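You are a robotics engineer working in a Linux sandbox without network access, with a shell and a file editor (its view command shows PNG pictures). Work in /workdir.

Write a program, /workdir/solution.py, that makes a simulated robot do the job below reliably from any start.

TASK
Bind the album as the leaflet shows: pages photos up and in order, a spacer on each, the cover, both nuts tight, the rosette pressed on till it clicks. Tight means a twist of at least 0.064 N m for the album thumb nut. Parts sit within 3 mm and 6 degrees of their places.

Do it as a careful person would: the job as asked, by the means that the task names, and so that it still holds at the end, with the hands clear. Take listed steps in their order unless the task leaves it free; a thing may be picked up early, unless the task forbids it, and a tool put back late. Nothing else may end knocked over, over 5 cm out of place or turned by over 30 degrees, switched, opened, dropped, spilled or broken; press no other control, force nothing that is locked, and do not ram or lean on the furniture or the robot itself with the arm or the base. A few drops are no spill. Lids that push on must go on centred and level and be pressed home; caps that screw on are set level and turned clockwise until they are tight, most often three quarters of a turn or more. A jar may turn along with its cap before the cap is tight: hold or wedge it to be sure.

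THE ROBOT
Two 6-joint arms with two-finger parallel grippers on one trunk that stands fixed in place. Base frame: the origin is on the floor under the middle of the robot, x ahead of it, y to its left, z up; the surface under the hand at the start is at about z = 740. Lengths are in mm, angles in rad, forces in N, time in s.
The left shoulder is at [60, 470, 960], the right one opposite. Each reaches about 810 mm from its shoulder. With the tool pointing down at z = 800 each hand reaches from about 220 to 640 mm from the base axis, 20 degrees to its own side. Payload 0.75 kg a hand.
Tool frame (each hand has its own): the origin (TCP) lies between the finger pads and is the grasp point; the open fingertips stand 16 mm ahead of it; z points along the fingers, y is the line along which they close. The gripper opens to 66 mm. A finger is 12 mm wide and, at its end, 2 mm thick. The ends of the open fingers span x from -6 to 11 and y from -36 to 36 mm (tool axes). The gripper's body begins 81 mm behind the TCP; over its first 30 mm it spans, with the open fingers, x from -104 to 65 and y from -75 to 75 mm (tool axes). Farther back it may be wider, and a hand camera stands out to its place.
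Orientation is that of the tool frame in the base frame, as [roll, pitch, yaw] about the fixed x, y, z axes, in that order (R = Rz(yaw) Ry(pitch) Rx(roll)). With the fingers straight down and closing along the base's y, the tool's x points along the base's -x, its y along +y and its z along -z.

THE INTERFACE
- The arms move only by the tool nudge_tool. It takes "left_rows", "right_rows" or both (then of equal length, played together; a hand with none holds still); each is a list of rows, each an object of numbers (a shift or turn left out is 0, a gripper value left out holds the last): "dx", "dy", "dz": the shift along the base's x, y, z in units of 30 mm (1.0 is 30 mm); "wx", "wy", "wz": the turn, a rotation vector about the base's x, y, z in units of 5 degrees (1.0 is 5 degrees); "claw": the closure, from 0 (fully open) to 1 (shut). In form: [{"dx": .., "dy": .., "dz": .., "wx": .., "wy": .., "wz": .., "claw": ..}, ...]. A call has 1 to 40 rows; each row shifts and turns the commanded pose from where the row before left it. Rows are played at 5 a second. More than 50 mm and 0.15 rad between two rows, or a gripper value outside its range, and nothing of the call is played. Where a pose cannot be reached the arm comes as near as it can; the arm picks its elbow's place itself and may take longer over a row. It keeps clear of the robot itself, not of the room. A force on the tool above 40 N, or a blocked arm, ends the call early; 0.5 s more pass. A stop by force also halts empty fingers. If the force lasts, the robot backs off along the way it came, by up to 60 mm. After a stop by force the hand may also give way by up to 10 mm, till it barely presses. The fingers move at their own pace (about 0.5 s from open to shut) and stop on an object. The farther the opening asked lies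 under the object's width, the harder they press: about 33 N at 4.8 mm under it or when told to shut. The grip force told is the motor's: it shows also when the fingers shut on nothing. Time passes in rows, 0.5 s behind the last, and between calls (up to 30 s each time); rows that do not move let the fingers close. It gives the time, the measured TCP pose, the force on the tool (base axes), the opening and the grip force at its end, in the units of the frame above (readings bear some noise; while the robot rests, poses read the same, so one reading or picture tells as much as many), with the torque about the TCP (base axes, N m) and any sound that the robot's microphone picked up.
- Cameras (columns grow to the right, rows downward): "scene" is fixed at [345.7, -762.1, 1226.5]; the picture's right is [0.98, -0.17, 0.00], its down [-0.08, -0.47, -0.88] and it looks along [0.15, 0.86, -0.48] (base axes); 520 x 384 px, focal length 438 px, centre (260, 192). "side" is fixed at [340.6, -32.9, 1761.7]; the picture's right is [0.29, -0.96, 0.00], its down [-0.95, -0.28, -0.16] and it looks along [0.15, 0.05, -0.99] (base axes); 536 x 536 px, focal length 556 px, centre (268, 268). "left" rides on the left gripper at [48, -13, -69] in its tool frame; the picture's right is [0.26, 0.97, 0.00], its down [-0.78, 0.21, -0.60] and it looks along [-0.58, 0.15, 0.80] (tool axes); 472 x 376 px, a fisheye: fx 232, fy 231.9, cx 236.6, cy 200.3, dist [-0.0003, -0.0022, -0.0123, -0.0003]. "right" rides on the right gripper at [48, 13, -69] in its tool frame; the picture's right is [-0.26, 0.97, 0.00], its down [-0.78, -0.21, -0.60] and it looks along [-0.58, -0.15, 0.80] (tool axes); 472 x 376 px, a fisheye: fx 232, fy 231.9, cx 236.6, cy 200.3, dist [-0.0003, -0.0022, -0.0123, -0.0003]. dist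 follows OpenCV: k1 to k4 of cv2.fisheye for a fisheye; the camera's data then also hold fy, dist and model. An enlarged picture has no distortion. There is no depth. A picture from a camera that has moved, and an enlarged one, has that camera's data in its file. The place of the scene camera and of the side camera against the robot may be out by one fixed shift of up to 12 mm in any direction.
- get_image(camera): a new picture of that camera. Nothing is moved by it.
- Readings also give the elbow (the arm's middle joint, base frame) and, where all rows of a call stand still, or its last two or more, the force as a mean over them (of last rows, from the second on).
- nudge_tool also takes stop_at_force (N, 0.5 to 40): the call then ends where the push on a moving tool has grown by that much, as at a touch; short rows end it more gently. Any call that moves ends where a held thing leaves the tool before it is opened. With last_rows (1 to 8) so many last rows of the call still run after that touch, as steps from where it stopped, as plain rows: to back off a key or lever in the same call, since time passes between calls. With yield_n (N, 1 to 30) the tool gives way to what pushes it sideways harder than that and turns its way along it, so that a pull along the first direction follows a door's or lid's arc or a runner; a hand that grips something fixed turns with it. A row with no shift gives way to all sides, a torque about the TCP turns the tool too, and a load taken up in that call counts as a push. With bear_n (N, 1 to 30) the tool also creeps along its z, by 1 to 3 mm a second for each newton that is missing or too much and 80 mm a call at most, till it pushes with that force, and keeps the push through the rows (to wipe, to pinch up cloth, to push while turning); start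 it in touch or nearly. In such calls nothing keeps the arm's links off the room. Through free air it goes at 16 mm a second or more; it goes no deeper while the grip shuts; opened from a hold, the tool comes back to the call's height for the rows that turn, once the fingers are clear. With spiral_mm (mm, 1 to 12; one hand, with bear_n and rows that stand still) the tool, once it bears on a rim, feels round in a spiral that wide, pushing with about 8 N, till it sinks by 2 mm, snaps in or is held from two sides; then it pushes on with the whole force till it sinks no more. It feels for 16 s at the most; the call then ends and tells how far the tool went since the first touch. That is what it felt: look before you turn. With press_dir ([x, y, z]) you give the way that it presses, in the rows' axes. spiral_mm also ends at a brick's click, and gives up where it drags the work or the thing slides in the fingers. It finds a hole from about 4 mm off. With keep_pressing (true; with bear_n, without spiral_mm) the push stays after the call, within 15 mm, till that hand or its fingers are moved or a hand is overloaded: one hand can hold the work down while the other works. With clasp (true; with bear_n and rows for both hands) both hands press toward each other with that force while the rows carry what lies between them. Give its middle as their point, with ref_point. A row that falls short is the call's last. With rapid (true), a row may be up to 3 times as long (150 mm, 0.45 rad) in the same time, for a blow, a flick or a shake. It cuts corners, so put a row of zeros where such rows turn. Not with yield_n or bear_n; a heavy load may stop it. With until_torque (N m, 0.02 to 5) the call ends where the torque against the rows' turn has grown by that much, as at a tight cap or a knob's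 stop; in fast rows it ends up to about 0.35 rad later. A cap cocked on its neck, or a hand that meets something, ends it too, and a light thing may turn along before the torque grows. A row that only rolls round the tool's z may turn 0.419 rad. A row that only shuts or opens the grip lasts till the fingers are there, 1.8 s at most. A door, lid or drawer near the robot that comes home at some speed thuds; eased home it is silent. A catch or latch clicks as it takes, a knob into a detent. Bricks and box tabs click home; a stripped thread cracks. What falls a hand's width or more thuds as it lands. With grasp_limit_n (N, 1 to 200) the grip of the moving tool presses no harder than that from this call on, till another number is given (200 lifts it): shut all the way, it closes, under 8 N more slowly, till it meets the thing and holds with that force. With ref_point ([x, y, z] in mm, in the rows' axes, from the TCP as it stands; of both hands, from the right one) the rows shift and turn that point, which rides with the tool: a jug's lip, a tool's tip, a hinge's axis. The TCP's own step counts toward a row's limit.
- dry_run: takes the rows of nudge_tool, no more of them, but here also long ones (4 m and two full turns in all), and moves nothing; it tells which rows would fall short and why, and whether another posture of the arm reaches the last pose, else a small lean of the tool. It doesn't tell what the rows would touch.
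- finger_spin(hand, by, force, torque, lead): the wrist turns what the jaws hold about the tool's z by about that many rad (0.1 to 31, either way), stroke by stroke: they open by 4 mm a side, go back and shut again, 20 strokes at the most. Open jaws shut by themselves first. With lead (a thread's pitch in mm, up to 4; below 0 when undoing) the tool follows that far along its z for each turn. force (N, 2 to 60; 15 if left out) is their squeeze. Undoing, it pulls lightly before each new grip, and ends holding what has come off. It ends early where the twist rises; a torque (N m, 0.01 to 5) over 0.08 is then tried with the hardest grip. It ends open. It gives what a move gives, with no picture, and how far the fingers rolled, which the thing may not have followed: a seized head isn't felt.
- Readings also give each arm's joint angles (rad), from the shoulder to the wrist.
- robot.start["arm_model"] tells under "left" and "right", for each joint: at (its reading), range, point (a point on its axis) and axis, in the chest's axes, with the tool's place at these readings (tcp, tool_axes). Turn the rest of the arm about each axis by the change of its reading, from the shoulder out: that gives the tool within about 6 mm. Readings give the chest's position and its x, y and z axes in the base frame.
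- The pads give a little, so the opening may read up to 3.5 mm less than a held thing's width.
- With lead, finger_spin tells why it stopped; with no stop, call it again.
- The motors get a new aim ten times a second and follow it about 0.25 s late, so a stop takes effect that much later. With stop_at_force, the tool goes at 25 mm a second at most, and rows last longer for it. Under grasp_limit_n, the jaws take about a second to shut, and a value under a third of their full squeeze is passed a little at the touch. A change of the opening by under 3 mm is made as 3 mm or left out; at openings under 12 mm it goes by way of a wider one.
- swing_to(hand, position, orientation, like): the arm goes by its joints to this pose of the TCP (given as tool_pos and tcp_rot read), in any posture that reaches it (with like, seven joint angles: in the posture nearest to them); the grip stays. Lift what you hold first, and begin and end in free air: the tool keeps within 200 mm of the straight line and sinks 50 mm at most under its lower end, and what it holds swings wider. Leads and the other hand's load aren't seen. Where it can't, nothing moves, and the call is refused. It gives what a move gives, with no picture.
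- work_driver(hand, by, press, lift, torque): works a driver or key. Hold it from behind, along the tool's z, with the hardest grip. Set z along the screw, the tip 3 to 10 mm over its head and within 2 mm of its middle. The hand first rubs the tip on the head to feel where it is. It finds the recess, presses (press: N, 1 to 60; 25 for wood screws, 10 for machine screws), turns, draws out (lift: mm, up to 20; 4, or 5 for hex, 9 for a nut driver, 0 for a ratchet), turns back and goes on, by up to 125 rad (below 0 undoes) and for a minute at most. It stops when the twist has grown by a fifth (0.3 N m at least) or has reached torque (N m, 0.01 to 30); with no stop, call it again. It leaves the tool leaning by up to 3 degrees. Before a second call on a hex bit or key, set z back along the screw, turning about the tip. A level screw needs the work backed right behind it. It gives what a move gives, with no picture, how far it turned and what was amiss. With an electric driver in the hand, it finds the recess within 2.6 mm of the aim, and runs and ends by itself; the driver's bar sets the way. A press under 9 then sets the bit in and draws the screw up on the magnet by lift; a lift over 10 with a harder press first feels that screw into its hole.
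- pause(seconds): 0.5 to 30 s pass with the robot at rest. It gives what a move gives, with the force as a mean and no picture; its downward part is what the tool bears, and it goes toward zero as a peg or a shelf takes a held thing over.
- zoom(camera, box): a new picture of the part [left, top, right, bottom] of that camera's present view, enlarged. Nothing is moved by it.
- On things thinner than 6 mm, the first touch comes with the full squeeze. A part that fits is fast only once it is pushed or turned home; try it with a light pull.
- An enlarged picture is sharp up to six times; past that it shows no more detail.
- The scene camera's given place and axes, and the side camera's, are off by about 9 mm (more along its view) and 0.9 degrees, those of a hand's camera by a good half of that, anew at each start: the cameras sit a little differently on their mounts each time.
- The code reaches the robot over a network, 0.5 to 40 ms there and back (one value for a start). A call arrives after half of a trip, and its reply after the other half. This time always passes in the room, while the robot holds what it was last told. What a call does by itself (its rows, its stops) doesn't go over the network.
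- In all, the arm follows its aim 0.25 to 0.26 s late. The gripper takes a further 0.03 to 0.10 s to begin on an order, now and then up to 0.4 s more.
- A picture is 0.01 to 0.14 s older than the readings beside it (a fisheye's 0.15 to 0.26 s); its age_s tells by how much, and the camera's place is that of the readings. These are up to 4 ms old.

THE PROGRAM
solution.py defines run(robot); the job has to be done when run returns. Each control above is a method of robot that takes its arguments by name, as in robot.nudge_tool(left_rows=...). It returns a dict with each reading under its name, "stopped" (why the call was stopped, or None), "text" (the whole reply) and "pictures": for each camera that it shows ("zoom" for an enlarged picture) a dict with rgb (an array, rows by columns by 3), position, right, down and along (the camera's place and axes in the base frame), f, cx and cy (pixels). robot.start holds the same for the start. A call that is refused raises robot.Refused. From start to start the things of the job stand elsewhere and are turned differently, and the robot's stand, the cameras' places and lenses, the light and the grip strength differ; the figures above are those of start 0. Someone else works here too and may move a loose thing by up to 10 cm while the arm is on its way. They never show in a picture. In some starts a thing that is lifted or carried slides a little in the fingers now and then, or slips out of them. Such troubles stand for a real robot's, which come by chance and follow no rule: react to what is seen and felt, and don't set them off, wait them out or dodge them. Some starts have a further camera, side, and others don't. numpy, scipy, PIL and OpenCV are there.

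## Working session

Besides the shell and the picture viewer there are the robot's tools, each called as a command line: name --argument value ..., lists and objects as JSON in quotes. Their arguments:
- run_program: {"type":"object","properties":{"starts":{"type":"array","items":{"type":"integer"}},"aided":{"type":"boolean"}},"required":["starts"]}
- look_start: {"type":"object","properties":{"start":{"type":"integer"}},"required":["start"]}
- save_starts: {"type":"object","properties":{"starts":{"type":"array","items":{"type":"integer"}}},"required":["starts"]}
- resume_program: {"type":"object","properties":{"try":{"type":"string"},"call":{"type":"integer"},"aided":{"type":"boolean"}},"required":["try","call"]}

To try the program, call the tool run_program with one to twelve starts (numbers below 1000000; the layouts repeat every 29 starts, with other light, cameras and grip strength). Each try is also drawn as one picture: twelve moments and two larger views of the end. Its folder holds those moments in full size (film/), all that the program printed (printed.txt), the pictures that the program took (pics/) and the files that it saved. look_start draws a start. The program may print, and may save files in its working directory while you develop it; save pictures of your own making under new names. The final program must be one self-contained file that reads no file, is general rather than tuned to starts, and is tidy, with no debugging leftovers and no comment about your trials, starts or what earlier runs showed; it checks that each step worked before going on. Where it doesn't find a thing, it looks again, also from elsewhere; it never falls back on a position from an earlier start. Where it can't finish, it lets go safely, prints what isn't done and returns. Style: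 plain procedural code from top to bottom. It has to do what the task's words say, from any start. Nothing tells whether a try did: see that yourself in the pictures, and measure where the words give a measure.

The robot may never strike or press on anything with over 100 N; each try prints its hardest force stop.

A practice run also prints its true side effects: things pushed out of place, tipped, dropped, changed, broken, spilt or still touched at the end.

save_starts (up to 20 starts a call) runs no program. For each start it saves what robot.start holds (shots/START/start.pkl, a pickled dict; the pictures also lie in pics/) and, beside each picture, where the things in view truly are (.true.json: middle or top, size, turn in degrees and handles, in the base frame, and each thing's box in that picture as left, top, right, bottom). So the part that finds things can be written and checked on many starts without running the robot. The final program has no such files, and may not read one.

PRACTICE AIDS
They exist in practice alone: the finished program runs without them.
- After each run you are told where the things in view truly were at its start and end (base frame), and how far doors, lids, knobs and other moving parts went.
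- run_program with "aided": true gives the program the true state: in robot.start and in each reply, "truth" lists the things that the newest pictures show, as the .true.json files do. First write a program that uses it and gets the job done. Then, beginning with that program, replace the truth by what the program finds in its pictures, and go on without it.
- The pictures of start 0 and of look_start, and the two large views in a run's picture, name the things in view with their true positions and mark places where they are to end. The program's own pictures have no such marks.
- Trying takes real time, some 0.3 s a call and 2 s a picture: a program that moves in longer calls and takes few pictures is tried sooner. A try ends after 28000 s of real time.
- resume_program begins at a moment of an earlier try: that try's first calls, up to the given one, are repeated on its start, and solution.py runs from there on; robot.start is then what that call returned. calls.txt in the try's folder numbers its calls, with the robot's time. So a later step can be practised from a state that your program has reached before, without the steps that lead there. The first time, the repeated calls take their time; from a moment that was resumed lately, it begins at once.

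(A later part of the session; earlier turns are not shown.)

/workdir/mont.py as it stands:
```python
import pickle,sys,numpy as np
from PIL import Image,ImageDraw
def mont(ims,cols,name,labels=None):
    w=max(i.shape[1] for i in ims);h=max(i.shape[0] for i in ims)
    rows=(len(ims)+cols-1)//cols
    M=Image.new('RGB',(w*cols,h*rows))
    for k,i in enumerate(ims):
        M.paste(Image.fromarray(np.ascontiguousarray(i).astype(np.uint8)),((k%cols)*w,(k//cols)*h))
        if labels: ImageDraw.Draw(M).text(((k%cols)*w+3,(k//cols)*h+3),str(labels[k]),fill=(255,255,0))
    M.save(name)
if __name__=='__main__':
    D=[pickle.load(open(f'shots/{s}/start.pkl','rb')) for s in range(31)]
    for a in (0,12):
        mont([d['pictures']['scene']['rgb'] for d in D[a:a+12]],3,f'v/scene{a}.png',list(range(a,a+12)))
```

```bash
cd /workdir && sed -n 400,760p d_work.py; cat dbg.py e6.py
```

```text
def rub_down(thing):
    """Wriggles shut fingertips down between the posts, to free a part that has caught."""
    top = world.stack + thing.kind.thick
    poses = [leaning(apply(world.album, [5, POST_Y, top]), yaw, lean)
             for lean in (25, 31, 36) for yaw in np.radians(np.arange(-60, 61, 10))]
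    _, arm, pose = cheapest((strain(arm, pose) + arm.parked + abs(heading(pose)), arm, pose)
                            for arm in world.arms.values() for pose in poses)
    pose = raised(pose, top - lowest_finger(pose))
    call_up(arm)
    travel(arm, raised(pose, POST_TOP + 14 - top), opening=0)
    glide(arm, raised(pose, POST_TOP - world.stack))
    wriggle(arm, raised(pose, -2), 0.6)
    print('  RUB', (gap(pose, tip_pose(arm)) * K).round(1))
    glide(arm, raised(pose, POST_TOP + 14 - top), 10)
    thing.pose = None


def follow_album(view):
    """Takes the album's place from the tips of its posts, where both show."""
    (far, first), (near, second) = (find_brass(view, post_place(side)) for side in (1, -1))
    print('  posts', round(first, 2), round(second, 2), apply(inv(world.album), [far, near])[:, :2].round(1).tolist())
    if min(first, second) > 0.65 and np.linalg.norm(far - near - post_place(1) + post_place(-1)) < 2.2:
        seen = flat(*(far + near)[:2] / 2, 0, np.arctan2(*(far - near)[1::-1])) @ flat(0, -POST_Y, 0)
        step = gap(world.album, seen)
        world.album = shifted(world.album, step if np.linalg.norm(step[:2]) > 1.5 else step / 2)


def find_layer(view, kind):
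    """The pose of a flat part on the posts, be it on the stack or caught on a ledge or tip; None if it is not there."""
    guesses = [layer_pose(kind, world.stack)]
    for high in (LEDGE, POST_TOP):
        guesses += [layer_pose(kind, high - drop / 2) @ frame(rot([0, side * drop / 2 / POST_X, 0]), 0)
                    for drop in np.arange(0, 0.85 * (high - world.stack), 6) for side in (1, -1)]
    fits = refine(view, kind, guesses, 1, (0.01, 0.02), slide=1)
    for pose, quality in fits:
        if at_posts(kind, pose)[1] < 2.5 and is_sound(view, kind, pose, quality):
            print('  seated', round(quality, 2), np.round(at_posts(kind, pose) - np.r_[world.stack, 0], 1), (gap(guesses[0], pose) * K).round(1))
            return pose
    print('  NOT SEEN', [(round(q, 2), np.round(at_posts(kind, p), 1)) for p, q in fits[:2]])
    return None


def inspect_album(thing):
    """Looks down on the album, for its place and for a flat part that may be on it."""
    arm = world.arms['left']
    for place in ([-30, 3, 64], [-45, -8, 74], [-18, 12, 84]):
        view = look_from(arm, [world.album @ leaning(place, yaw, 33) for yaw in (-0.2, -0.4, 0)])
        follow_album(view)
        pose = find_layer(view, thing.kind)
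        thing.pose = thing.pose if pose is None else pose
        if thing.pose is not None:
            return
    look_for(arm, thing)


def stack_up(thing):
    """Threads one flat part onto the posts and sees to it that it lies flat on the stack."""
    kind, rubs = thing.kind, 0
    for _ in range(12):
        survey()
        height, miss = at_posts(kind, thing.pose)
        if miss < 3.5 and height < world.stack + 2.8:
            thing.bound, thing.pose = True, layer_pose(kind, world.stack)
            world.stack += kind.thick
            return
        if miss < 3.5 and rubs < 3 and abs(thing.pose[2, 1]) < 0.45:
            rubs += 1
            rub_down(thing)
        else:
            seat, rubs = layer_pose(kind, world.stack + 4), 0
            arm = fetch(thing, lambda arm, hold: best_turn(arm, kind, seat, hold)[0])
            turn = inv(seat) @ best_turn(arm, kind, seat, arm.hold)[1]
            if thread(arm, thing, turn):
                work_down(arm, thing, turn)
            else:
                put_back(arm, thing)
        inspect_album(thing)
    raise Trouble('the %s could not be threaded' % thing.name)


# ----------------------------------------------------------------- the nuts

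def circling(arm, post, turn, sink, step, slant=0):
    """Motor aims that carry the hand clockwise round a post, step rad a row, bearing down by sink mm.

    The circle's middle wanders by slant on the way."""
    tip = tip_pose(arm)
    tip = raised(tip @ flat(0, apply(inv(tip), post)[1], 0), -sink)
    path = [joints_for(arm, flat(*post + slant * share, -max(turn, 0.05) * share) @ flat(*-post) @ tip)
            for share in np.linspace(0, 1, 12)]
    return aims_for(arm, spaced(arm, [arm.q] + path[1:], 30, step))[0]


def twist_in(arm, reply):
    """The twist against a clockwise turn, from the torque on the wrist's last joint."""
    axis = forward(arm, arm.q)[:3, 2]
    return np.array(reply[arm.name + '_torque']) @ axis / axis[2]


def start_nut(arm, thing, job):
    """Sets the held nut on its post and gives it its first turn. False if it did not get there."""
    travel(arm, flat(*job.post, job.yaws[0]) @ flat(-28, 0, 18) @ inv(arm.held))
    if not measure_hold(arm, thing):
        return False
    post, score = find_brass(world.view, job.post)
    print('  post', round(score, 2), (post - job.post).round(1), len(job.yaws))
    job.post = post if score > 0.65 else job.post
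    glide(arm, flat(*job.post, job.yaws[0]) @ flat(0, 0, 24) @ inv(arm.held), 10)
    for _ in range(5):
        reached = lower_onto(arm, thing, flat(*job.post, job.yaws[0]), 4)
        if reached is None:
            return False
        miss = reached[:3, 3] - job.post
        if np.linalg.norm(miss[:2]) < (3 if miss[2] < -0.5 else 1.8):
            aims = circling(arm, job.post, job.yaws[0] - job.yaws[-1], 3, 0.06)
            r = play(arm, aims, [None] * len(aims))
            print('  started', (tip_pose(arm) @ arm.held)[:3, 3] - job.post, nut_truth(r))
            arm.held = None
            return True
        glide(arm, raised(tip_pose(arm), 20))
    return False


def find_nut_on(arm, post):
    """Opens the fingers and looks at the nut between them. Returns the middle of its foot, or None."""
    grip(arm, 32)
    swing(arm, arm.q - hang(arm, arm.q)[0])
    guesses = [flat(*post[:2], world.stack + 2) @ flat(x, y, 0) for x, y in ((0, 0), (3, 0), (-3, 0), (0, 3), (0, -3))]
    pose, quality = refine(look_after_work(arm), KINDS['nut'], guesses, 30, 0.003)[0]
    print('  nut', round(quality, 2), (pose[:2, 3] - post[:2]).round(1), pose[2, 3].round(1), base_pose(arm)[:2, 3].round(1), nut_truth(REC[-1][2]))
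    return pose[:3, 3] if quality > 0.7 and abs(pose[2, 3] - LEDGE - 4) < 8 else None


def stroke(arm, job):
    """Goes back round the nut with open fingers, grips it hard and turns it on. False if it was not gripped.

    What the hand misses at both ends of a stroke is made up for in the next."""
    back = [yaw for yaw in job.yaws[:0:-1] if yaw > heading(tip_pose(arm))] + [job.yaws[0]]
    path = [joints_for(arm, round_grasp(job.post, yaw, job.lean)) for yaw in back]
    aims = [arm.aim] + [aim + job.bias for aim in aims_for(arm, spaced(arm, [arm.q] + path, 30, 0.14))[0]]
    play(arm, aims + aims[-1:] * 2, [28] * (len(aims) + 1) + [10], grasp_limit_n=200)
    print('   shut', (gap(round_grasp(job.post, job.yaws[0], job.lean), tip_pose(arm)) * K).round(1)[:3], arm.opening, end='')
    if not arm.sure or not holding(arm, KINDS['nut']):
        return False
    job.bias = np.clip(job.bias + 0.5 * (path[-1] - arm.q), -0.02, 0.02)
    start, middle = heading(tip_pose(arm)), apply(inv(tip_pose(arm)), job.post) * (1, 0, 1)
    engaged = job.heights[-1][1] < max(job.heights[0][1] - PITCH, world.stack + 2)
    aims = circling(arm, job.post, start - job.yaws[-1], *((0.5, 0.11) if engaged else (3, 0.06)), job.slant)
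    reply = play(arm, [aim + job.bias for aim in aims], [None] * len(aims))
    job.slant = np.clip(job.slant + 0.5 * (job.post - apply(tip_pose(arm), middle)) * (1, 1, 0), -4, 4)
    job.turns += max(start - heading(tip_pose(arm)), 0) / (2 * np.pi)
    job.twists.append((job.turns, twist_in(arm, reply)))
    print('  turn', np.degrees(start - heading(tip_pose(arm))).round(), (apply(tip_pose(arm), middle) - job.post).round(1), round(job.twists[-1][1], 2), reply['clock'], nut_truth(reply))
    return True


def is_tight(job):
    """Whether a nut is down on the cover, has stopped sinking, and has met the twist asked for.

    The fingers slip round a tight nut, at a twist well above that one."""
    if job.turns < 4:
        return False
    (at, height), (when, twist) = np.transpose(job.heights), np.transpose(job.twists)
    late = at > job.turns - 2.2
    sinking = -stats.theilslopes(height[late], at[late])[0] if late.sum() > 3 else PITCH
    rise = twist[when > job.turns - 1].mean() - np.median(twist[when < 3.5])
    print('  tight?', round(job.turns, 2), round(sinking, 2), round(np.median(height[-3:]), 1), round(rise, 3), (job.bias * 1000).round(), job.slant)
    return sinking < PITCH / 3 and np.median(height[-3:]) < world.stack + 2 and (rise > TIGHT or job.turns > 9)


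def run_down(arm, job):
    """Turns a nut that sits on its post, stroke by stroke, till it is tight. False if it is no longer seen there."""
    turned, failures = False, 0
    while job.turns < 13 and len(job.twists) < 240 and failures < 10:
        if not turned or not arm.sure or job.turns > job.heights[-1][0] + (0.7 if job.turns < 4 else 0.35):
            foot = find_nut_on(arm, job.post)
            if foot is None:
                return False
            job.post = np.r_[foot[:2], POST_TOP]
            job.heights.append((job.turns, foot[2]))
            if is_tight(job):
                return True
        turned = stroke(arm, job)
        failures += not turned
    raise Trouble('a nut does not get tight')


def screw_on(thing, side):
    """Screws a nut down tight on the far or the near post."""
    def cost_at_goal(arm, hold):
        count = len(stroke_yaws(arm, post_place(side), hold.lean))
        return 200 / count if count > 6 else np.inf

    job = None
    for _ in range(10):
        survey()
        if job is not None and np.linalg.norm(thing.pose[:2, 3] - job.post[:2]) < 9:
            call_up(arm)
            travel(arm, raised(round_grasp(job.post, job.yaws[-1], job.lean), 8), opening=40)
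        else:
            arm = fetch(thing, cost_at_goal)
            job = SimpleNamespace(post=post_place(side), yaws=stroke_yaws(arm, post_place(side), arm.hold.lean),
                                  lean=arm.hold.lean, turns=0, heights=[], twists=[], bias=0, slant=0)
            if not start_nut(arm, thing, job):
                put_back(arm, thing)
                continue
        if run_down(arm, job):
            thing.bound, thing.pose = True, flat(*job.post[:2], world.stack)
            return
        look_for(arm, thing)
    raise Trouble('a nut could not be screwed on')


# -------------------------------------------------------------- the rosette

def set_on_stud(arm, thing, seat):
    """Leaves the held rosette on the stud. Returns its pose there, or None if it is not on it."""
    travel(arm, seat @ flat(-32, 0, 22) @ inv(arm.held))
    if not measure_hold(arm, thing):
        return None
    stud, score = find_brass(world.view, seat[:3, 3] + 5 * UP)
    print('  stud', round(score, 2), (stud - seat[:3, 3]).round(1))
    if score > 0.65:
        seat = flat(*stud[:2], seat[2, 3], heading(seat))
    glide(arm, raised(seat, 22) @ inv(arm.held), 10)
    for _ in range(4):
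        reached = lower_onto(arm, thing, raised(seat, 6), 6)
        if reached is None:
            return None
        if world.snapped or reached[2, 3] < seat[2, 3] + 3 and np.linalg.norm(gap(seat, reached)[:2]) < 2.5:
            grip(arm, 40)
            arm.held = None
            glide(arm, raised(tip_pose(arm), 24), 4, free=False)
            return seat
        glide(arm, raised(tip_pose(arm), 16))
    return None


def press(arm, seat, lean):
    """Puts two fingertips on the rosette, beside its pearl, and bears down harder and harder till it snaps."""
    tip = seat @ leaning([5, 0, 10 + 4.9 * np.sin(np.radians(lean))], 0, lean)
    grip(arm, 13)
    if arm.opening > 20:
        return grip(arm, 40)
    bias = come_down(arm, raised(tip, 7))
    come_down(arm, raised(tip, 7), bias, 8)
    rest, height = arm.aim, tip_pose(arm)[2, 3]
    print('  touch', (gap(tip, tip_pose(arm)) * K).round(1))
    levers = np.array([height - tip_pose(arm, arm.q + 1e-3 * e)[2, 3] for e in np.eye(6)])
    for force in (8, 13, 18, 22, 26, 29, 32, 35):
        if world.snapped:
            break
        reply = play(arm, [rest + levers * force / STIFFNESS] * 3, [None] * 3)
        print('  press', force, reply[arm.name + '_force'], (gap(tip, tip_pose(arm)) * K).round(1), nut_truth(reply))
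        if reply['stopped'] or reply[arm.name + '_force'][2] > 29:
            break
    play(arm, [rest] * 2, [None] * 2)
    glide(arm, raised(tip, 22), 8, free=False)


def press_on(thing):
    """Sets the rosette on the cover's stud and presses it home."""
    kind, seat, presses = thing.kind, None, 0
    for _ in range(10):
        survey()
        miss = np.inf if seat is None else np.linalg.norm(gap(seat, thing.pose)[:2])
        if world.snapped and miss < 7:
            thing.bound = True
            return
        if miss < 3 and presses < 3:
            call_up(arm)
            travel(arm, grasp_pose(kind, seat, arm.hold, 24), 50)
        else:
            stud, presses = world.album @ flat(0, STUD_Y, world.stack), 0
            arm = fetch(thing, lambda arm, hold: best_turn(arm, kind, stud, hold)[0])
            seat, world.snapped = best_turn(arm, kind, stud, arm.hold)[1], False
            placed = set_on_stud(arm, thing, seat)
            if placed is None:
                put_back(arm, thing)
                continue
            seat = thing.pose = placed
        if not world.snapped:
            presses += 1
            press(arm, seat, arm.hold.lean)
        if not sight(look_from(arm, [grasp_pose(kind, seat, arm.hold, 24)], 50), thing):
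            look_for(arm, thing)
    raise Trouble('the rosette could not be pressed on')


# ------------------------------------------------------------------ the job

def prepare():
    """Calibrates both arms, finds all parts and takes a close look at the back cover."""
    set_up(world.arms['right'])
    park(world.arms['right'])
    set_up(world.arms['left'])
    survey()
    spacers = [thing for thing in world.things if thing.name == 'spacer']
    for thing, pose in zip(spacers, sorted((thing.pose for thing in spacers), key=lambda pose: abs(pose[1, 3]))):
        thing.pose = pose
    back, arm = world.things[0], world.arms['left']
    for thing in world.things[1:12]:
        x, y = (52, 24) if thing.name == 'spacer' else (30, 20)
        world.fixtures += [(thing.pose @ flat(side * x, 0, 0), (2, y), 7) for side in (1, -1)]
    for _ in range(4):
        survey()
        back.pose = flat(*back.pose[:2, 3], 0, np.arctan(np.tan(heading(back.pose))))
        if sight(look_from(arm, [back.pose @ leaning([-10, 10, 60], -0.4, 36)]), back):
            world.album = back.pose = flat(*back.pose[:2, 3], 0, heading(back.pose))
            world.fixtures += [(world.album @ flat(a * x, b * y, 0), half, 8) for a in (1, -1) for b in (1, -1)
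                               for x, y, half in ((56, 34, (14.5, 4.5)), (66, 26, (4.5, 12.5)))]
            back.bound = True
            return
        look_for(arm, back)
    raise Trouble('the back cover could not be made out')


def assemble():
    *layers, far_nut, near_nut, rosette = world.things[1:]
    for thing in layers:
        stack_up(thing)
    screw_on(far_nut, 1)
    screw_on(near_nut, -1)
    press_on(rosette)


def withdraw():
    """Puts back what a hand still holds, and takes both hands away."""
    for arm in world.arms.values():
        if arm.held is not None:
            put_back(arm, world.in_hand)
        if arm.seen_at is not None:
            grip(arm, max(arm.opening, 40))
            park(arm)


def run(robot):
    world.robot = robot
    world.arms = {name: make_arm(robot.start, name) for name in ('right', 'left')}
    names = ['back cover'] + [name for colour in PAGE_ORDER for name in (colour + ' page', 'spacer')]
    world.things = [SimpleNamespace(name=name, kind=KINDS[name], pose=None, bound=False, misses=[], shoves=[])
                    for name in names + ['front cover', 'nut', 'nut', 'rosette']]
    note(robot.start)
    try:
        prepare()
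        assemble()
    except (Trouble, robot.Refused) as trouble:
        print('Stopped:', trouble)
    withdraw()
    left = [thing.name for thing in world.things[1:] if not thing.bound]
    print('Not done: ' + ', '.join(left) if left else 'The album is bound.')


DROPS, NEAR = globals().get('DROPS', {}), globals().get('NEAR', 0.8)
import sys, pickle, time, traceback, copy, os
np.set_printoptions(suppress=True, linewidth=200, precision=2)
K = np.array([1, 1, 1, 1000, 1000, 1000])
REC, VIEWS, STATES, T0 = [], [], {}, time.time()


class Proxy:
    def __init__(s, robot):
        s.r = robot; s.start = robot.start; s.Refused = robot.Refused; s.n = 0

    def __getattr__(s, k):
        f = getattr(s.r, k)
        def g(**kw):
            r = f(**kw); s.n += 1
            REC.append((k, kw, r))
            t = r.get('text', '')
            extra = [l for l in t.split('\n') if l and not l.startswith(('left_', 'right_', 'chest', 'clock', 'left joints', 'right joints', 'truth'))]
            extra = [l for l in extra if not l.startswith('stops so far')]
            if extra and k not in ('get_image', 'zoom'):
                print('   [call %d %s] %s' % (s.n, k, ' | '.join(extra)[:300]))
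            return r
        return g


def checkpoint(tag):
    d = {k: v for k, v in vars(world).items() if k not in ('robot', 'view')}
    STATES[world.robot.n] = pickle.dumps(d)
    print('CHECKPOINT', tag, 'call', world.robot.n, 'real', round(time.time() - T0))


def _wrap(name):
    f = globals()[name]
    def g(*a, **kw):
        r = f(*a, **kw); checkpoint(name + ' ' + getattr(a[0], 'name', '') if a else name); return r
    globals()[name] = g


for _n in ('prepare', 'stack_up', 'screw_on', 'press_on'):
    if _n in globals(): _wrap(_n)
_locate, _refine = locate, refine
def locate(arm, picture):
    v = _locate(arm, picture); v.n = world.robot.n; v.arm = arm.name; v.fits = []; VIEWS.append(v); return v
def refine(view, kind, pose, *a, **kw):
    r = _refine(view, kind, pose, *a, **kw)
    if hasattr(view, 'fits'): view.fits.append((([n for n in KINDS if KINDS[n] is kind] + ['fallen'])[0], pose, a, r[:3]))
    return r


_follow, RNG, DROPPED = follow, np.random.default_rng(), {}
def follow(arm, postures, free=True, **kw):
    f1, f2 = sys._getframe(1).f_code.co_name, sys._getframe(2).f_code.co_name
    if DROPS and arm.held is not None and len(postures) > 10 and f1 == 'travel' and f2 != 'lay_flat' and DROPPED.get(id(world.in_hand), 0) < 1 and RNG.random() < DROPS.get(world.in_hand.name.split()[-1], 0) * (1 if f2 != 'put_down' else 0.2):
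        DROPPED[id(world.in_hand)] = 1
        end = tip_pose(arm, postures[-1])[:2, 3]
        far = np.array([np.linalg.norm(tip_pose(arm, q)[:2, 3] - end) for q in postures])
        at = RNG.uniform(-10, 75) if RNG.random() < NEAR else RNG.uniform(0, far[0])
        cut = max(int(np.argmax(far <= max(at, 0.5))), 4)
        last = postures[cut]
        if far[cut] < at < far[cut - 1]: last = last + (postures[cut - 1] - last) * (at - far[cut]) / (far[cut - 1] - far[cut])
        _follow(arm, postures[:cut] + [last], free=False)
        print('  INJECTED DROP', world.in_hand.name, 'stack', world.stack, (inv(world.album) @ tip_pose(arm) @ arm.held)[:3, 3].round())
        grip(arm, min(arm.opening + 12, 66)); note(world.robot.pause(seconds=0.5)); r = grip(arm, 0, 20); arm.sure = False
        return r
    return _follow(arm, postures, free=free, **kw)


def truth_of(name):
    T = next((r['truth'] for _, _, r in REC[::-1] if r.get('truth')), [])
    c = -base_pose(world.arms['left'])[:3, 3]
    for t in T:
        if 'board' in t['name']: c = np.array(t['centre'])
    T = [t for t in T if all(w in t['name'] for w in name.split())]
    if name == 'spacer': T = [t for t in T if t['tilt'] > 1 or abs(t['centre'][1] - c[1]) < 140 and np.linalg.norm((np.array(t['centre']) - c)[:2] - (-55, 20)) > 2.5]
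    return ' '.join('T %s y%d t%d |' % ((np.array(t['centre']) - c).round().astype(int), t['yaw'] + 90, t['tilt']) for t in T)


_run = run
def run(robot):
    t0 = time.time()
    p = Proxy(robot)
    try:
        if 'RESUME' in globals():
            vars(world).update(pickle.loads(pickle.load(open('/workdir/runs/%s/states.pkl' % RESUME[0], 'rb'))[RESUME[3] if len(RESUME) > 3 else RESUME[1]]))
            world.robot = p; p.n = RESUME[1]
            for t in world.things: t.kind = KINDS[t.name]
            if len(RESUME) > 3:
                note(robot.start)
                for a in world.arms.values(): a.sure = False; a.aim = a.q - hang(a, a.q)[0]
            globals()[RESUME[2]]()
        else:
            _run(p)
    except Exception:
        print(traceback.format_exc()[-900:])
    print('calls', p.n, 'real', round(time.time() - t0), time.strftime('%H:%M', time.gmtime(t0)), time.strftime('%H:%M'), '\n' + '.' * 1500)
    for v in VIEWS: v.rgb = v.rgb.astype(np.float16)
    pickle.dump(dict(start=robot.start, rec=REC, views=VIEWS), open('rec.pkl', 'wb'))
    pickle.dump(STATES, open('states.pkl', 'wb'))


def nut_truth(r):
    t = [t for t in r.get('truth', []) if ('nut' in t['name'] or 'rosette' in t['name']) and t['centre'][2] > 770]
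    c = [t for t in r.get('truth', []) if 'back cover' in t['name']]
    return ' '.join('%s %d %d |' % (np.array(t['centre'], int), t['yaw'], t['tilt']) for t in t + c)


DROPS = {'page': 0.15, 'spacer': 0.2, 'cover': 0.3, 'nut': 0.4, 'rosette': 0.5}
NEAR = 0.65
```

```bash
cd /workdir; ls runs | tail -12; cat lib.py; cat t71.py
```

```text
036_start5
036_start6
036_start8
037_start0
037_start13
037_start23
037_start27
037_start3
037_start5
037_start6
037_start8
037_start9
import pickle,time,sys
exec(open('/workdir/a_core.py').read()+open('/workdir/b_see.py').read()+open('/workdir/c_plan.py').read())
from mont import mont
np.set_printoptions(suppress=True,linewidth=200,precision=2)
K=np.array([1,1,1,1000,1000,1000])
def rect(v,pose,hx,hy,res=.25):
    xs=np.arange(hx,-hx-1e-6,-res);ys=np.arange(hy,-hy-1e-6,-res)
    P=np.stack(np.broadcast_arrays(xs[:,None],ys[None,:],0.),-1)
    return np.nan_to_num(sample(v.rgb,v.picture,v.board@pose,P)).clip(0,255).astype(np.uint8)
def draw(v,kind,pose,res=.25,m=12):
    z=kind.edges[0][0,2];hx,hy=kind.half+m
    I=rect(v,pose@flat(0,0,z),hx,hy,res)
    cam=inv(v.board@pose)[:3,3]
    for p in kind.edges[0]:
        p=cam+(p-cam)*(z-cam[2])/(p[2]-cam[2]);I[int(round((hx-p[0])/res)),int(round((hy-p[1])/res))]=(0,255,255)
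    return I
def old(run):
    X=pickle.load(open(f'runs/{run}/rec.pkl','rb'))['extra'];g={}
    for e in X:
        v=e[2]
        if not hasattr(v,'locked'): continue
        raw=v.picture['rgb'].astype(np.float32)
        g.setdefault(e[1],np.nansum(v.rgb,(0,1))/raw.sum((0,1)))
        v.rgb=without_fingers(SimpleNamespace(opening=v.opening,mount=inv(v.tip)@inv(v.board)),v.picture,raw*g[e[1]])
    return [e for e in X if hasattr(e[2],'locked')]
def load(run):
    X=pickle.load(open(f'runs/{run}/rec.pkl','rb'))
    for v in X['views']: v.rgb=v.rgb.astype(np.float32)
    return X,{v.n:v for v in X['views']}
import pickle, sys, numpy as np
np.set_printoptions(suppress=True, linewidth=220, precision=2)
run=sys.argv[1]; t0=float(sys.argv[2]); t1=float(sys.argv[3])
D=pickle.load(open('runs/%s/rec.pkl'%run,'rb'))
for i,(k,kw,r) in enumerate(D['rec']):
    c=r.get('clock')
    if c is None or not t0<=c<=t1: continue
    h='left' if 'left_rows' in kw or kw.get('hand')=='left' else 'right'
    rows=kw.get(h+'_rows')
    s=''
    if rows:
        A=np.array([[x.get(n,0) for n in ('dx','dy','dz','wx','wy','wz')] for x in rows])*[30,30,30,5,5,5]
        s='%d rows sum %s'%(len(A),A.sum(0))
    print(i+1,k,c,h,s,{a:b for a,b in kw.items() if 'rows' not in a and a not in('position','like','orientation')})
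    if k in('nudge_tool','swing_to'):
        print('     pos',r[h+'_tool_pos'],'rot',r[h+'_tcp_rot'],'F',r[h+'_force'],'T',r[h+'_torque'],'q',r[h+'_joint angles'],r['stopped'])
        print('     ',[l for l in r['text'].split('\n') if l and not l.startswith(('left_','right_','chest','clock','truth','stops so'))])
```

```bash
cd /workdir && awk '/CHECKPOINT stack_up front/{f=1} f' runs/037_start0/printed.txt | cut -c1-200 | head -150
```

```text
CHECKPOINT stack_up front cover call 366 real 1435
  plan nut 14.9 right [31, 0, 0, -2.5] -30.0 (array([-125.,  -73.,    0.]), np.float64(0.0)) hind 0.0
  sight nut 0.9 [ 2.  -2.  -2.   8.   6.8  0. ]
  pick nut [-0.3  0.1 -0.2 -5.4 12.7 -3.2] [-0.2 -0.9 -0.1 -7.  10.8 -8.4] 17.1
  release [ 0.1 -0.2  0.8 -1.  -1.1  4.1]
  plan nut 8.8 left [36, 0, 0, -2.5] 0.0 None hind 0.0
  sight nut 1.0 [ 0.2  0.6 -1.1 -0.7  3.2 -0. ]
  pick nut [ 0.2 -0.4  0.7  0.3  0.8 -0.6] [0.3 0.1 0.9 1.4 0.8 1.6] 17.1
  INJECTED DROP nut stack 31.0 [ -1. -19.  53.]
  LOOK FOR nut [-56. -18.  55.]
  found nut True 1.0 [-54.8 -24.5  21.1] [-55.6 -23.3  31. ] [0. 2.] T [-186 -310    0] y128 t0 | T [-56 -23  36] y-51 t0 |
  plan nut 9.0 left [36, 0, 0, -2.5] -37.0 None hind 0.0
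  sight nut 1.0 [-0.3  0.3 -0.9  1.8  5.4 -0. ]
  pick nut [ 1.6 -0.1  1.7 -9.  -7.1  5.3] [-1.  -1.5  0.7 -7.9 -3.6 -0.3] 17.1
  hold 0.89 [ 0.5  0.3 -0.1 -0.2  0.6 -0. ] 17.1
  post 0.9 [ 0.2 -0.2  0. ] 23
  above [-0.3 -0.  14.2  3.   0.7  1.5]
  above [-1.3  0.6  1.8  2.4  3.5  0.5]
  hold 1.0 [-0.  -0.  -0.1 -0.2  1.3 -0. ] 17.1
  hold 1.0 [-0.2  0.1 -0.1  0.6  1.6 -0. ] 17.1
  in [ 0.3 -0.1 -1.2 -1.7 -2.6 -3.2]
  started [ 2.41  2.   -1.6 ] [547  69 789] -141 2 | [506  49 767] -90 2 |
  nut 1.0 [ 0.6 -0.4] 34.6 [-556.6  -49.6] [545  70 788] -141 0 | [505  50 765] -90 0 |
   shut [-1.5  0.2 -2. ] 17.1  turn 66.0 [ 1.8 -0.5 -0. ] -0.1 988.7 [546  69 788] 156 1 | [506  49 766] -90 1 |
   shut [-0.2  0.4 -1.2] 17.1  turn 66.0 [ 1.  -0.4 -0.1] -0.1 1000.1 [545  70 788] 95 0 | [505  50 765] -90 0 |
   shut [-0.5  0.  -0.3] 17.1  turn 67.0 [ 1.7 -0.8  0.2] -0.11 1011.6 [546  69 788] 35 0 | [506  49 765] -90 0 |
   shut [-0.6 -0.3 -0.3] 17.1  turn 66.0 [ 0.8 -0.3  0.1] -0.04 1023.1 [545  70 788] -30 0 | [505  50 765] -90 0 |
  nut 0.98 [-0.2  0.3] 33.9 [-556.9  -49.7] [545  70 788] -30 0 | [505  50 765] -90 0 |
   shut [-0.4  0.5 -0.9] 17.1  turn 66.0 [ 0.6 -0.5 -0. ] -0.12 1036.6 [546  70 787] -96 0 | [505  50 765] -90 0 |
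   shut [-0.  -0.2  0.6] 17.1  turn 66.0 [-0.1  0.4  0.7] -0.02 1048.1 [544  71 788] -164 0 | [504  51 765] -90 1 |
   shut [-0.1 -0.6 -0.6] 16.7  turn 66.0 [-0.   0.7  0.6] -0.01 1059.3 [544  71 787] 129 1 | [504  51 765] -90 1 |
   shut [-0.  -0.   0.1] 17.1  turn 66.0 [-0.1  0.3  0.3] 0.06 1070.8 [544  71 787] 65 0 | [504  51 765] -90 1 |
  nut 0.98 [-0.7  0.8] 33.6 [-556.8  -49.4] [545  70 787] 65 0 | [505  50 765] -90 0 |
   shut [-0.1 -0.6  0.3] 17.1  turn 67.0 [-0.   0.7  0.5] -0.13 1081.3 [544  71 787] -2 1 | [504  51 766] -90 1 |
   shut [ 0.9 -0.1  0.8] 17.1  turn 67.0 [0.1 0.9 0.7] -0.1 1090.0 [544  72 787] -74 2 | [504  51 766] -90 2 |
   shut [-0.4 -0.4  0.1] 16.7  turn 67.0 [0.  0.7 0.4] -0.1 1098.7 [544  71 787] -142 1 | [504  51 765] -90 1 |
   shut [-0.3  0.1 -0.3] 17.1  turn 67.0 [ 0.3 -0.2 -0. ] -0.12 1107.4 [545  70 786] 152 0 | [505  50 765] -90 0 |
  nut 0.98 [ 0.3 -0.4] 32.8 [-556.4  -50.2] [545  70 786] 152 0 | [505  50 765] -90 0 |
   shut [0.1 0.6 0.5] 17.1  turn 67.0 [-0.1  0.5 -0.2] -0.06 1117.9 [545  70 786] 86 0 | [505  50 765] -90 0 |
   shut [-0.6 -0.9  0.5] 17.1  turn 67.0 [ 0.7 -0.2  0. ] -0.12 1126.6 [545  70 786] 11 0 | [505  50 765] -90 0 |
   shut [-0.1  0.3  0.1] 17.1  turn 67.0 [-0.1  0.7 -0.3] -0.16 1135.5 [544  70 786] -53 0 | [504  50 765] -90 0 |
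   shut [-0.   0.5  0.5] 17.1  turn 67.0 [0.3 0.9 0.1] 0.0 1144.1 [545  71 786] -123 0 | [505  50 765] -90 0 |
  nut 0.98 [0.3 0.3] 32.3 [-556.4  -49.8] [545  70 786] -123 0 | [505  50 765] -90 0 |
   shut [-0.4 -0.  -1. ] 17.1  turn 66.0 [ 0.2 -0.7 -0. ] 0.07 1154.9 [545  70 786] 168 0 | [504  50 765] -90 0 |
   shut [-0.2 -0.1  0.8] 16.7  turn 67.0 [ 0.6 -0.7 -0.1] -0.18 1163.5 [545  70 786] 99 0 | [505  50 765] -90 0 |
   shut [-0.   0.4 -0.8] 17.1  turn 67.0 [-0.2 -0.   0.1] -0.11 1172.2 [544  71 785] 35 0 | [504  51 765] -90 0 |
   shut [0.1 0.1 0.4] 17.1  turn 67.0 [ 0.4 -0.6  0.1] -0.14 1180.7 [545  70 785] -29 0 | [504  50 765] -90 0 |
  nut 0.98 [-0.3 -0.5] 31.8 [-556.5  -49.8] [545  70 785] -29 0 | [504  50 765] -90 0 |
   shut [ 0.2 -0.7 -0.1] 17.1  turn 66.0 [-0.2  0.7  1.9] -0.07 1191.2 [544  71 787] -96 1 | [504  51 766] -90 1 |
   shut [-0.3 -0.2  0.4] 17.1  turn 67.0 [-0.2  0.8 -0.5] -0.09 1199.8 [544  71 785] -170 1 | [504  51 765] -90 1 |
  nut 0.98 [-0.3  0.6] 31.4 [-556.4  -50. ] [544  71 785] -170 0 | [504  51 765] -90 0 |
  tight? 4.07 0.74 31.8 0.01 [-1.  1. -5.  2.  0. -8.] [-3.7 -1.2  0. ]
   shut [-0.9 -1.1 -0.2] 16.7  turn 66.0 [0.  0.2 0.5] -0.07 1210.3 [544  71 785] 125 0 | [504  51 765] -90 0 |
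   shut [0.6 0.3 0.1] 17.1  turn 67.0 [-0.3  0.6 -0.5] -0.12 1219.0 [544  71 785] 57 1 | [504  51 765] -90 1 |
  nut 1.0 [-0. -0.] 30.8 [-556.1  -50.8] [544  71 785] 57 0 | [504  51 765] -90 0 |
  tight? 4.44 1.03 31.4 -0.004 [-1. -1. -2.  0. -1. -6.] [-3.59 -1.61  0.  ]
   shut [-0.3 -0.3 -0.3] 17.1  turn 67.0 [-0.   0.5  0.1] -0.07 1229.5 [544  71 785] -18 0 | [504  51 765] -90 0 |
   shut [-0.1  0.5  0.1] 16.7  turn 66.0 [ 0.4 -0.2 -0.5] -0.15 1238.0 [545  70 784] -83 0 | [504  50 765] -90 0 |
  nut 0.98 [ 0.5 -0.7] 31.0 [-556.1  -50.4] [545  70 784] -83 0 | [504  50 765] -90 0 |
  tight? 4.81 0.78 31.0 0.003 [-1.  3. -9.  1.  3. -8.] [-3.78 -1.75  0.  ]
   shut [-0.1  0.2 -0.6] 17.1  turn 66.0 [0.1 0.1 0.1] -0.1 1248.5 [544  70 784] -146 0 | [504  50 765] -90 0 |
   shut [-0.   0.3  0.3] 17.1  turn 67.0 [-0.1  1.   0.2] -0.14 1257.2 [544  71 784] 147 1 | [504  50 765] -90 1 |
  nut 0.98 [-0.4  0.1] 30.5 [-556.2  -50.9] [544  70 784] 147 0 | [504  50 765] -90 0 |
  tight? 5.18 0.86 30.8 -0.01 [-1. -1. -2.  1. -2. -7.] [-3.78 -2.29  0.  ]
   shut [ 0.  -0.5 -0.2] 17.1  turn 67.0 [0.1 0.8 0.5] -0.07 1267.9 [544  71 784] 80 0 | [504  51 765] -90 0 |
   shut [-0.3  0.4  0.2] 16.7  turn 66.0 [ 0.6 -0.  -0.4] -0.07 1276.6 [545  70 784] 9 0 | [505  50 765] -90 0 |
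  nut 1.0 [ 0.4 -0.1] 30.2 [-556.2  -50.1] [545  70 784] 9 0 | [505  50 765] -90 0 |
  tight? 5.55 0.82 30.5 -0.001 [-1.  1. -5. -0.  0. -7.] [-4.   -2.68  0.  ]
   shut [ 0.3  0.1 -0.2] 16.7  turn 66.0 [ 0.4 -0.4  0. ] -0.07 1287.2 [544  70 784] -53 0 | [504  50 765] -90 0 |
   shut [-0.1 -0.6 -0.9] 17.1  turn 64.0 [-0.6  0.4  0.8] 0.22 1295.7 [545  70 783] -76 0 | [504  50 765] -90 0 |
  nut 1.0 [-0.2 -0. ] 29.8 [-556.3  -49.9] [545  70 783] -75 0 | [504  50 765] -90 0 |
  tight? 5.91 0.82 30.2 0.058 [-1. -4.  2.  1. -3. -3.] [-3.7  -2.68  0.  ]
   shut [-0.4 -0.  -0.3] 16.7  turn 66.0 [-0.7  0.4  0.6] 0.1 1306.1 [544  70 783] -76 0 | [504  50 765] -90 0 |
   shut [-0.9 -0.4  0.8] 16.7  turn 65.0 [ 0.5 -0.3  0.4] 0.14 1314.6 [544  70 783] -75 0 | [504  50 765] -90 0 |
  nut 1.0 [-0.   0.1] 30.0 [-556.  -50.] [544  70 783] -75 0 | [504  50 765] -90 0 |
  tight? 6.27 0.58 30.0 0.139 [-1. -0. -4. -1. -1. -5.] [-3.59 -2.74  0.  ]
   shut [0.7 0.4 0.1] 16.7  turn 65.0 [ 0.5 -0.3 -0.1] 0.13 1325.2 [544  70 783] -76 0 | [504  50 765] -90 0 |
   shut [-0.1 -0.3 -0.8] 16.7  turn 65.0 [ 0.5 -0.   0.2] 0.11 1333.7 [544  70 783] -76 0 | [504  50 765] -90 0 |
  nut 1.0 [ 0. -0.] 30.2 [-556.2  -50.4] [544  70 783] -75 0 | [504  50 765] -90 0 |
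  tight? 6.63 0.46 30.0 0.202 [-1. -1. -4.  1.  1. -4.] [-4.   -2.59  0.  ]
   shut [-0.7 -0.5 -0.4] 16.7  turn 65.0 [ 0.  -0.4  0.2] 0.16 1343.9 [544  70 783] -76 0 | [504  50 765] -90 0 |
   shut [0.6 0.4 1. ] 16.7  turn 65.0 [ 0.2 -0.4  0.4] 0.17 1352.4 [544  70 783] -75 0 | [504  50 765] -91 0 |
  nut 1.0 [-0.  0.] 30.0 [-556.   -50.4] [544  70 783] -75 0 | [504  50 765] -90 0 |
  tight? 7.0 0.42 30.0 0.232 [-1. -0. -5.  1.  1. -5.] [-4.   -2.22  0.  ]
   shut [-0.1  0.2 -0. ] 16.7  turn 65.0 [ 0.4 -0.1  0.4] 0.08 1363.2 [544  70 783] -76 0 | [504  50 765] -90 0 |
   shut [-0.3 -0.4  0.1] 16.7  turn 65.0 [0.3 0.  0.3] 0.11 1371.7 [544  70 783] -76 0 | [504  50 765] -90 0 |
  nut 1.0 [ 0. -0.] 29.9 [-555.8  -50.4] [544  70 783] -75 0 | [504  50 765] -90 0 |
  tight? 7.36 0.21 30.0 0.225 [-1. -0. -5.  1.  0. -5.] [-4.   -2.18  0.  ]
CHECKPOINT screw_on nut call 543 real 3147
  plan nut 12.5 right [31, 0, 0, -2.5] -0.0 (array([-125.,  -74.,    0.]), np.float64(0.0)) hind 0.0
  fallen? 194.3125 [3.5 4.6] 0.13 [ 0.6 -0.8] [ 1.1 -0.3]
  plan nut 0.2 right [31, 0, 0, -2] -53.0 None hind 0.0
  sight nut 0.98 [-1.   0.9  2.7  3.2  5.5 -0. ]
  plan nut 12.5 right [31, 0, 0, -2.5] -0.0 (array([-125.,  -74.,    0.]), np.float64(0.0)) hind 0.0
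  sight nut 0.92 [  0.1  -0.1   0.9 -13.4  -0.7   0. ]
  pick nut [ 0.1 -0.8 -0.2 -4.9  1.8 -4.8] [-0.6 -1.1 -0.7 -5.8  5.3 -5.4] 17.1
  release [-0.3  0.1  0.6  2.5 -0.7 -3. ]
  plan nut 6.5 left [31, 0, 0, -2.5] 0.0 None hind 0.0
  sight nut 0.95 [-0.2  0.7  1.2  8.5  5.5 -0. ]
  pick nut [ 0.2  0.4 -0.2 -1.1 -2.2 -1. ] [-0.4  0.2 -0.1 -1.1  1.4 -0.4] 17.1
  INJECTED DROP nut stack 31.0 [-50. -26.  40.]
  LOOK FOR nut [-105.  -26.   49.]
  fallen? 244.5625 [4.3 4.5] 0.02 [0.18 0.98] [0.5 0.2]
  fallen? 250.0 [4.3 4.6] 0.03 [0.15 0.99] [-0.4 -0. ]
  fallen? 248.6875 [4.3 4.6] 0.03 [0.11 0.99] [-0.3 -0.1]
  found nut True 1.0 [-106.3  -24.    22.5] [-106.7  -23.6   31. ] [0. 0.] T [-106  -24   36] y167 t0 | T [-15  20  37] y15 t0 |
  plan nut 6.5 left [31, 0, 0, -2.5] 0.0 None hind 0.0
  sight nut 1.0 [ 0.1 -0.9 -3.7 -3.3 -5.5  0. ]
  pick nut [-0.1 -0.7  0.9 -4.5 -4.2 -2.3] [ 0.1 -1.3  1.  -5.5 -5.2 -8.1] 17.1
  hold 1.0 [-0.2  0.3 -0.1  0.2  0.3 -0. ] 17.1
  post 0.95 [0.6 0.4 0. ] 31
  above [ 0.   0.3 12.1  0.1  1.2  3. ]
  above [ 0.1 -0.   8.6  2.1  0.8 -2.1]
  hold 0.94 [ 0.  -0.  -0.1  0.5  0.7 -0. ] 17.1
  hold 0.83 [ 0.2  0.1 -0.1  0.1 -0.1 -0. ] 17.1
  in [-0.1 -1.  -1.1 -3.1 -8.4  0.1]
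  started [-0.71  1.35 -2.22] [465  70 788] 40 0 | [545  70 783] -75 0 | [505  50 765] -90 0 |
  nut 1.0 [ 0.2 -1.3] 34.9 [-556.5  -49.7] [465  70 788] 40 0 | [545  70 783] -75 0 | [505  50 765] -90 0 |
   shut [ 0.9  1.2 -1.6] 16.7  turn 90.0 [-0.1 -0.1  0.2] 0.06 1549.2 [465  70 788] -51 0 | [545  70 783] -75 0 | [505  50 765] -90 0 |
   shut [-0.1  1.6 -0.4] 16.7  turn 91.0 [-0.9 -0.  -0. ] 0.08 1563.9 [464  70 788] -141 0 | [544  70 783] -75 0 | [504  50 765] -90 0 |
   shut [-1.   0.1 -0.2] 16.7  turn 90.0 [-0.7 -0.2 -0.1] -0.05 1578.5 [464  70 788] 129 0 | [544  70 784] -75 0 | [504  50 765] -90 0 |
  nut 1.0 [-0.   0.1] 34.3 [-556.   -49.7] [464  70 787] 129 0 | [544  70 783] -75 0 | [504  50 765] -90 0 |
   shut [-0.2 -0.3 -0.4] 16.7  turn 91.0 [ 0.2 -0.5  0. ] 0.06 1594.7 [464  70 787] 38 0 | [544  70 783] -75 0 | [504  50 765] -90 0 |
   shut [-0.5 -0.1  0.4] 16.7  turn 91.0 [-0.3 -0.2  0.3] -0.06 1609.3 [464  70 787] -52 0 | [544  70 784] -75 0 | [504  50 765] -90 0 |
   shut [-0.6 -0.  -0. ] 16.7  turn 90.0 [-0.4 -0.4  0.2] -0.06 1624.0 [464  70 787] -142 0 | [544  70 783] -75 0 | [504  50 765] -90 0 |
  nut 1.0 [0. 0.] 33.9 [-555.6  -49.5] [464  70 787] -142 0 | [544  70 783] -75 0 | [504  50 765] -90 0 |
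   shut [ 0.6  0.4 -0.6] 16.7  turn 91.0 [ 0.  -0.7  0.3] -0.11 1636.3 [464  70 787] 127 0 | [544  70 783] -75 0 | [504  50 765] -90 0 |
   shut [-0.2 -0.1 -0.3] 16.7  turn 91.0 [ 0.1 -0.5  0.4] -0.09 1646.8 [463  70 786] 37 0 | [543  70 783] -75 0 | [503  50 765] -90 0 |
   shut [ 0.2  0.6 -0.4] 16.7  turn 91.0 [-0.  -0.7  0.3] -0.17 1657.3 [463  70 786] -54 0 | [543  70 783] -75 0 | [503  50 765] -90 0 |
  nut 1.0 [0. 0.] 33.3 [-554.7  -50.2] [463  70 786] -54 0 | [543  70 783] -75 0 | [503  50 765] -90 0 |
   shut [-0.1 -1.3  0.4] 16.7  turn 91.0 [ 0.2 -0.2  0.3] -0.14 1669.4 [463  70 786] -144 0 | [543  70 783] -75 0 | [503  50 765] -90 0 |
   shut [-0.5 -0.9  0.6] 16.7  turn 90.0 [ 0.  -0.   0.3] -0.11 1679.9 [463  70 786] 126 0 | [543  70 783] -75 0 | [503  50 765] -90 0 |
   shut [-0.1 -0.5  0.8] 16.7  turn 91.0 [-0.5  0.9  0.4] -0.05 1690.4 [462  71 786] 36 0 | [542  71 783] -75 0 | [502  51 765] -90 0 |
  nut 1.0 [-0.6  0.9] 32.9 [-554.6  -50.7] [462  71 786] 36 0 | [542  71 783] -75 0 | [502  51 765] -90 0 |
   shut [ 1.1  0.  -0.6] 16.7  turn 90.0 [-0.2  0.2  0.6] -0.07 1702.8 [462  72 786] -53 1 | [542  71 784] -75 1 | [502  51 765] -90 1 |
   shut [0.5 0.6 0.4] 16.7  turn 91.0 [-0.2 -0.5  0. ] -0.05 1713.7 [462  71 785] -143 0 | [542  71 783] -75 0 | [502  51 765] -90 0 |
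   shut [-0.4  0.3 -0.4] 16.7  turn 91.0 [-0.5 -0.4  0.2] -0.06 1723.9 [462  71 785] 127 0 | [542  71 783] -75 0 | [502  51 765] -90 0 |
  nut 1.0 [ 0.6 -0.9] 32.2 [-553.6  -51.2] [462  71 785] 127 0 | [542  71 783] -75 0 | [502  51 765] -90 0 |
   shut [-0.   0.5  0.8] 16.7  turn 91.0 [ 0.  -0.4 -0.2] -0.04 1736.3 [462  71 785] 37 0 | [542  71 783] -75 0 | [502  51 765] -90 0 |
   shut [-0.   0.3 -0.3] 16.7  turn 91.0 [ 0.  -0.7  0.5] -0.07 1746.8 [462  71 785] -52 0 | [542  71 783] -75 0 | [502  51 765] -90 0 |
  nut 1.0 [ 0. -0.] 31.7 [-553.6  -50.4] [462  71 785] -52 0 | [542  71 783] -75 0 | [502  51 765] -90 0 |
  tight? 4.28 0.85 32.2 0.007 [ 2.  3. -9.  2.  3. -6.] [1.64 2.21 0.  ]
   shut [-0.5 -0.9 -0.6] 16.7  turn 90.0 [ 0.1 -0.5  0.4] -0.07 1759.1 [462  71 784] -143 0 | [542  71 783] -75 0 | [502  51 765] -90 0 |
   shut [-0.9 -0.4  0.2] 16.7  turn 91.0 [-0.4 -0.1  0.2] -0.07 1769.4 [461  71 784] 127 0 | [541  71 783] -75 0 | [501  51 765] -90 0 |
  nut 1.0 [-0. -0.] 31.4 [-552.8  -51.8] [461  71 784] 127 0 | [541  71 783] -75 0 | [501  51 765] -90 0 |
  tight? 4.78 0.89 31.7 0.0 [ 1. -2. -1.  2. -2. -3.] [1.76 2.47 0.  ]
   shut [ 0.1 -0.2  0.2] 16.7  turn 91.0 [0.2 0.1 0.4] 0.01 1781.8 [461  71 784] 36 0 | [541  71 783] -75 0 | [501  51 765] -90 0 |
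   shut [-0.3 -0.4 -0.3] 16.7  turn 90.0 [0.1 0.1 0.3] 0.02 1792.0 [461  71 784] -53 0 | [541  71 783] -75 0 | [501  51 765] -90 0 |
  nut 1.0 [0.  0.1] 31.2 [-552.7  -51. ] [461  71 784] -53 0 | [541  71 783] -75 0 | [501  51 765] -90 0 |
  tight? 5.28 0.66 31.4 0.036 [ 1. -4.  3.  1. -5. -2.] [1.6  2.39 0.  ]
```

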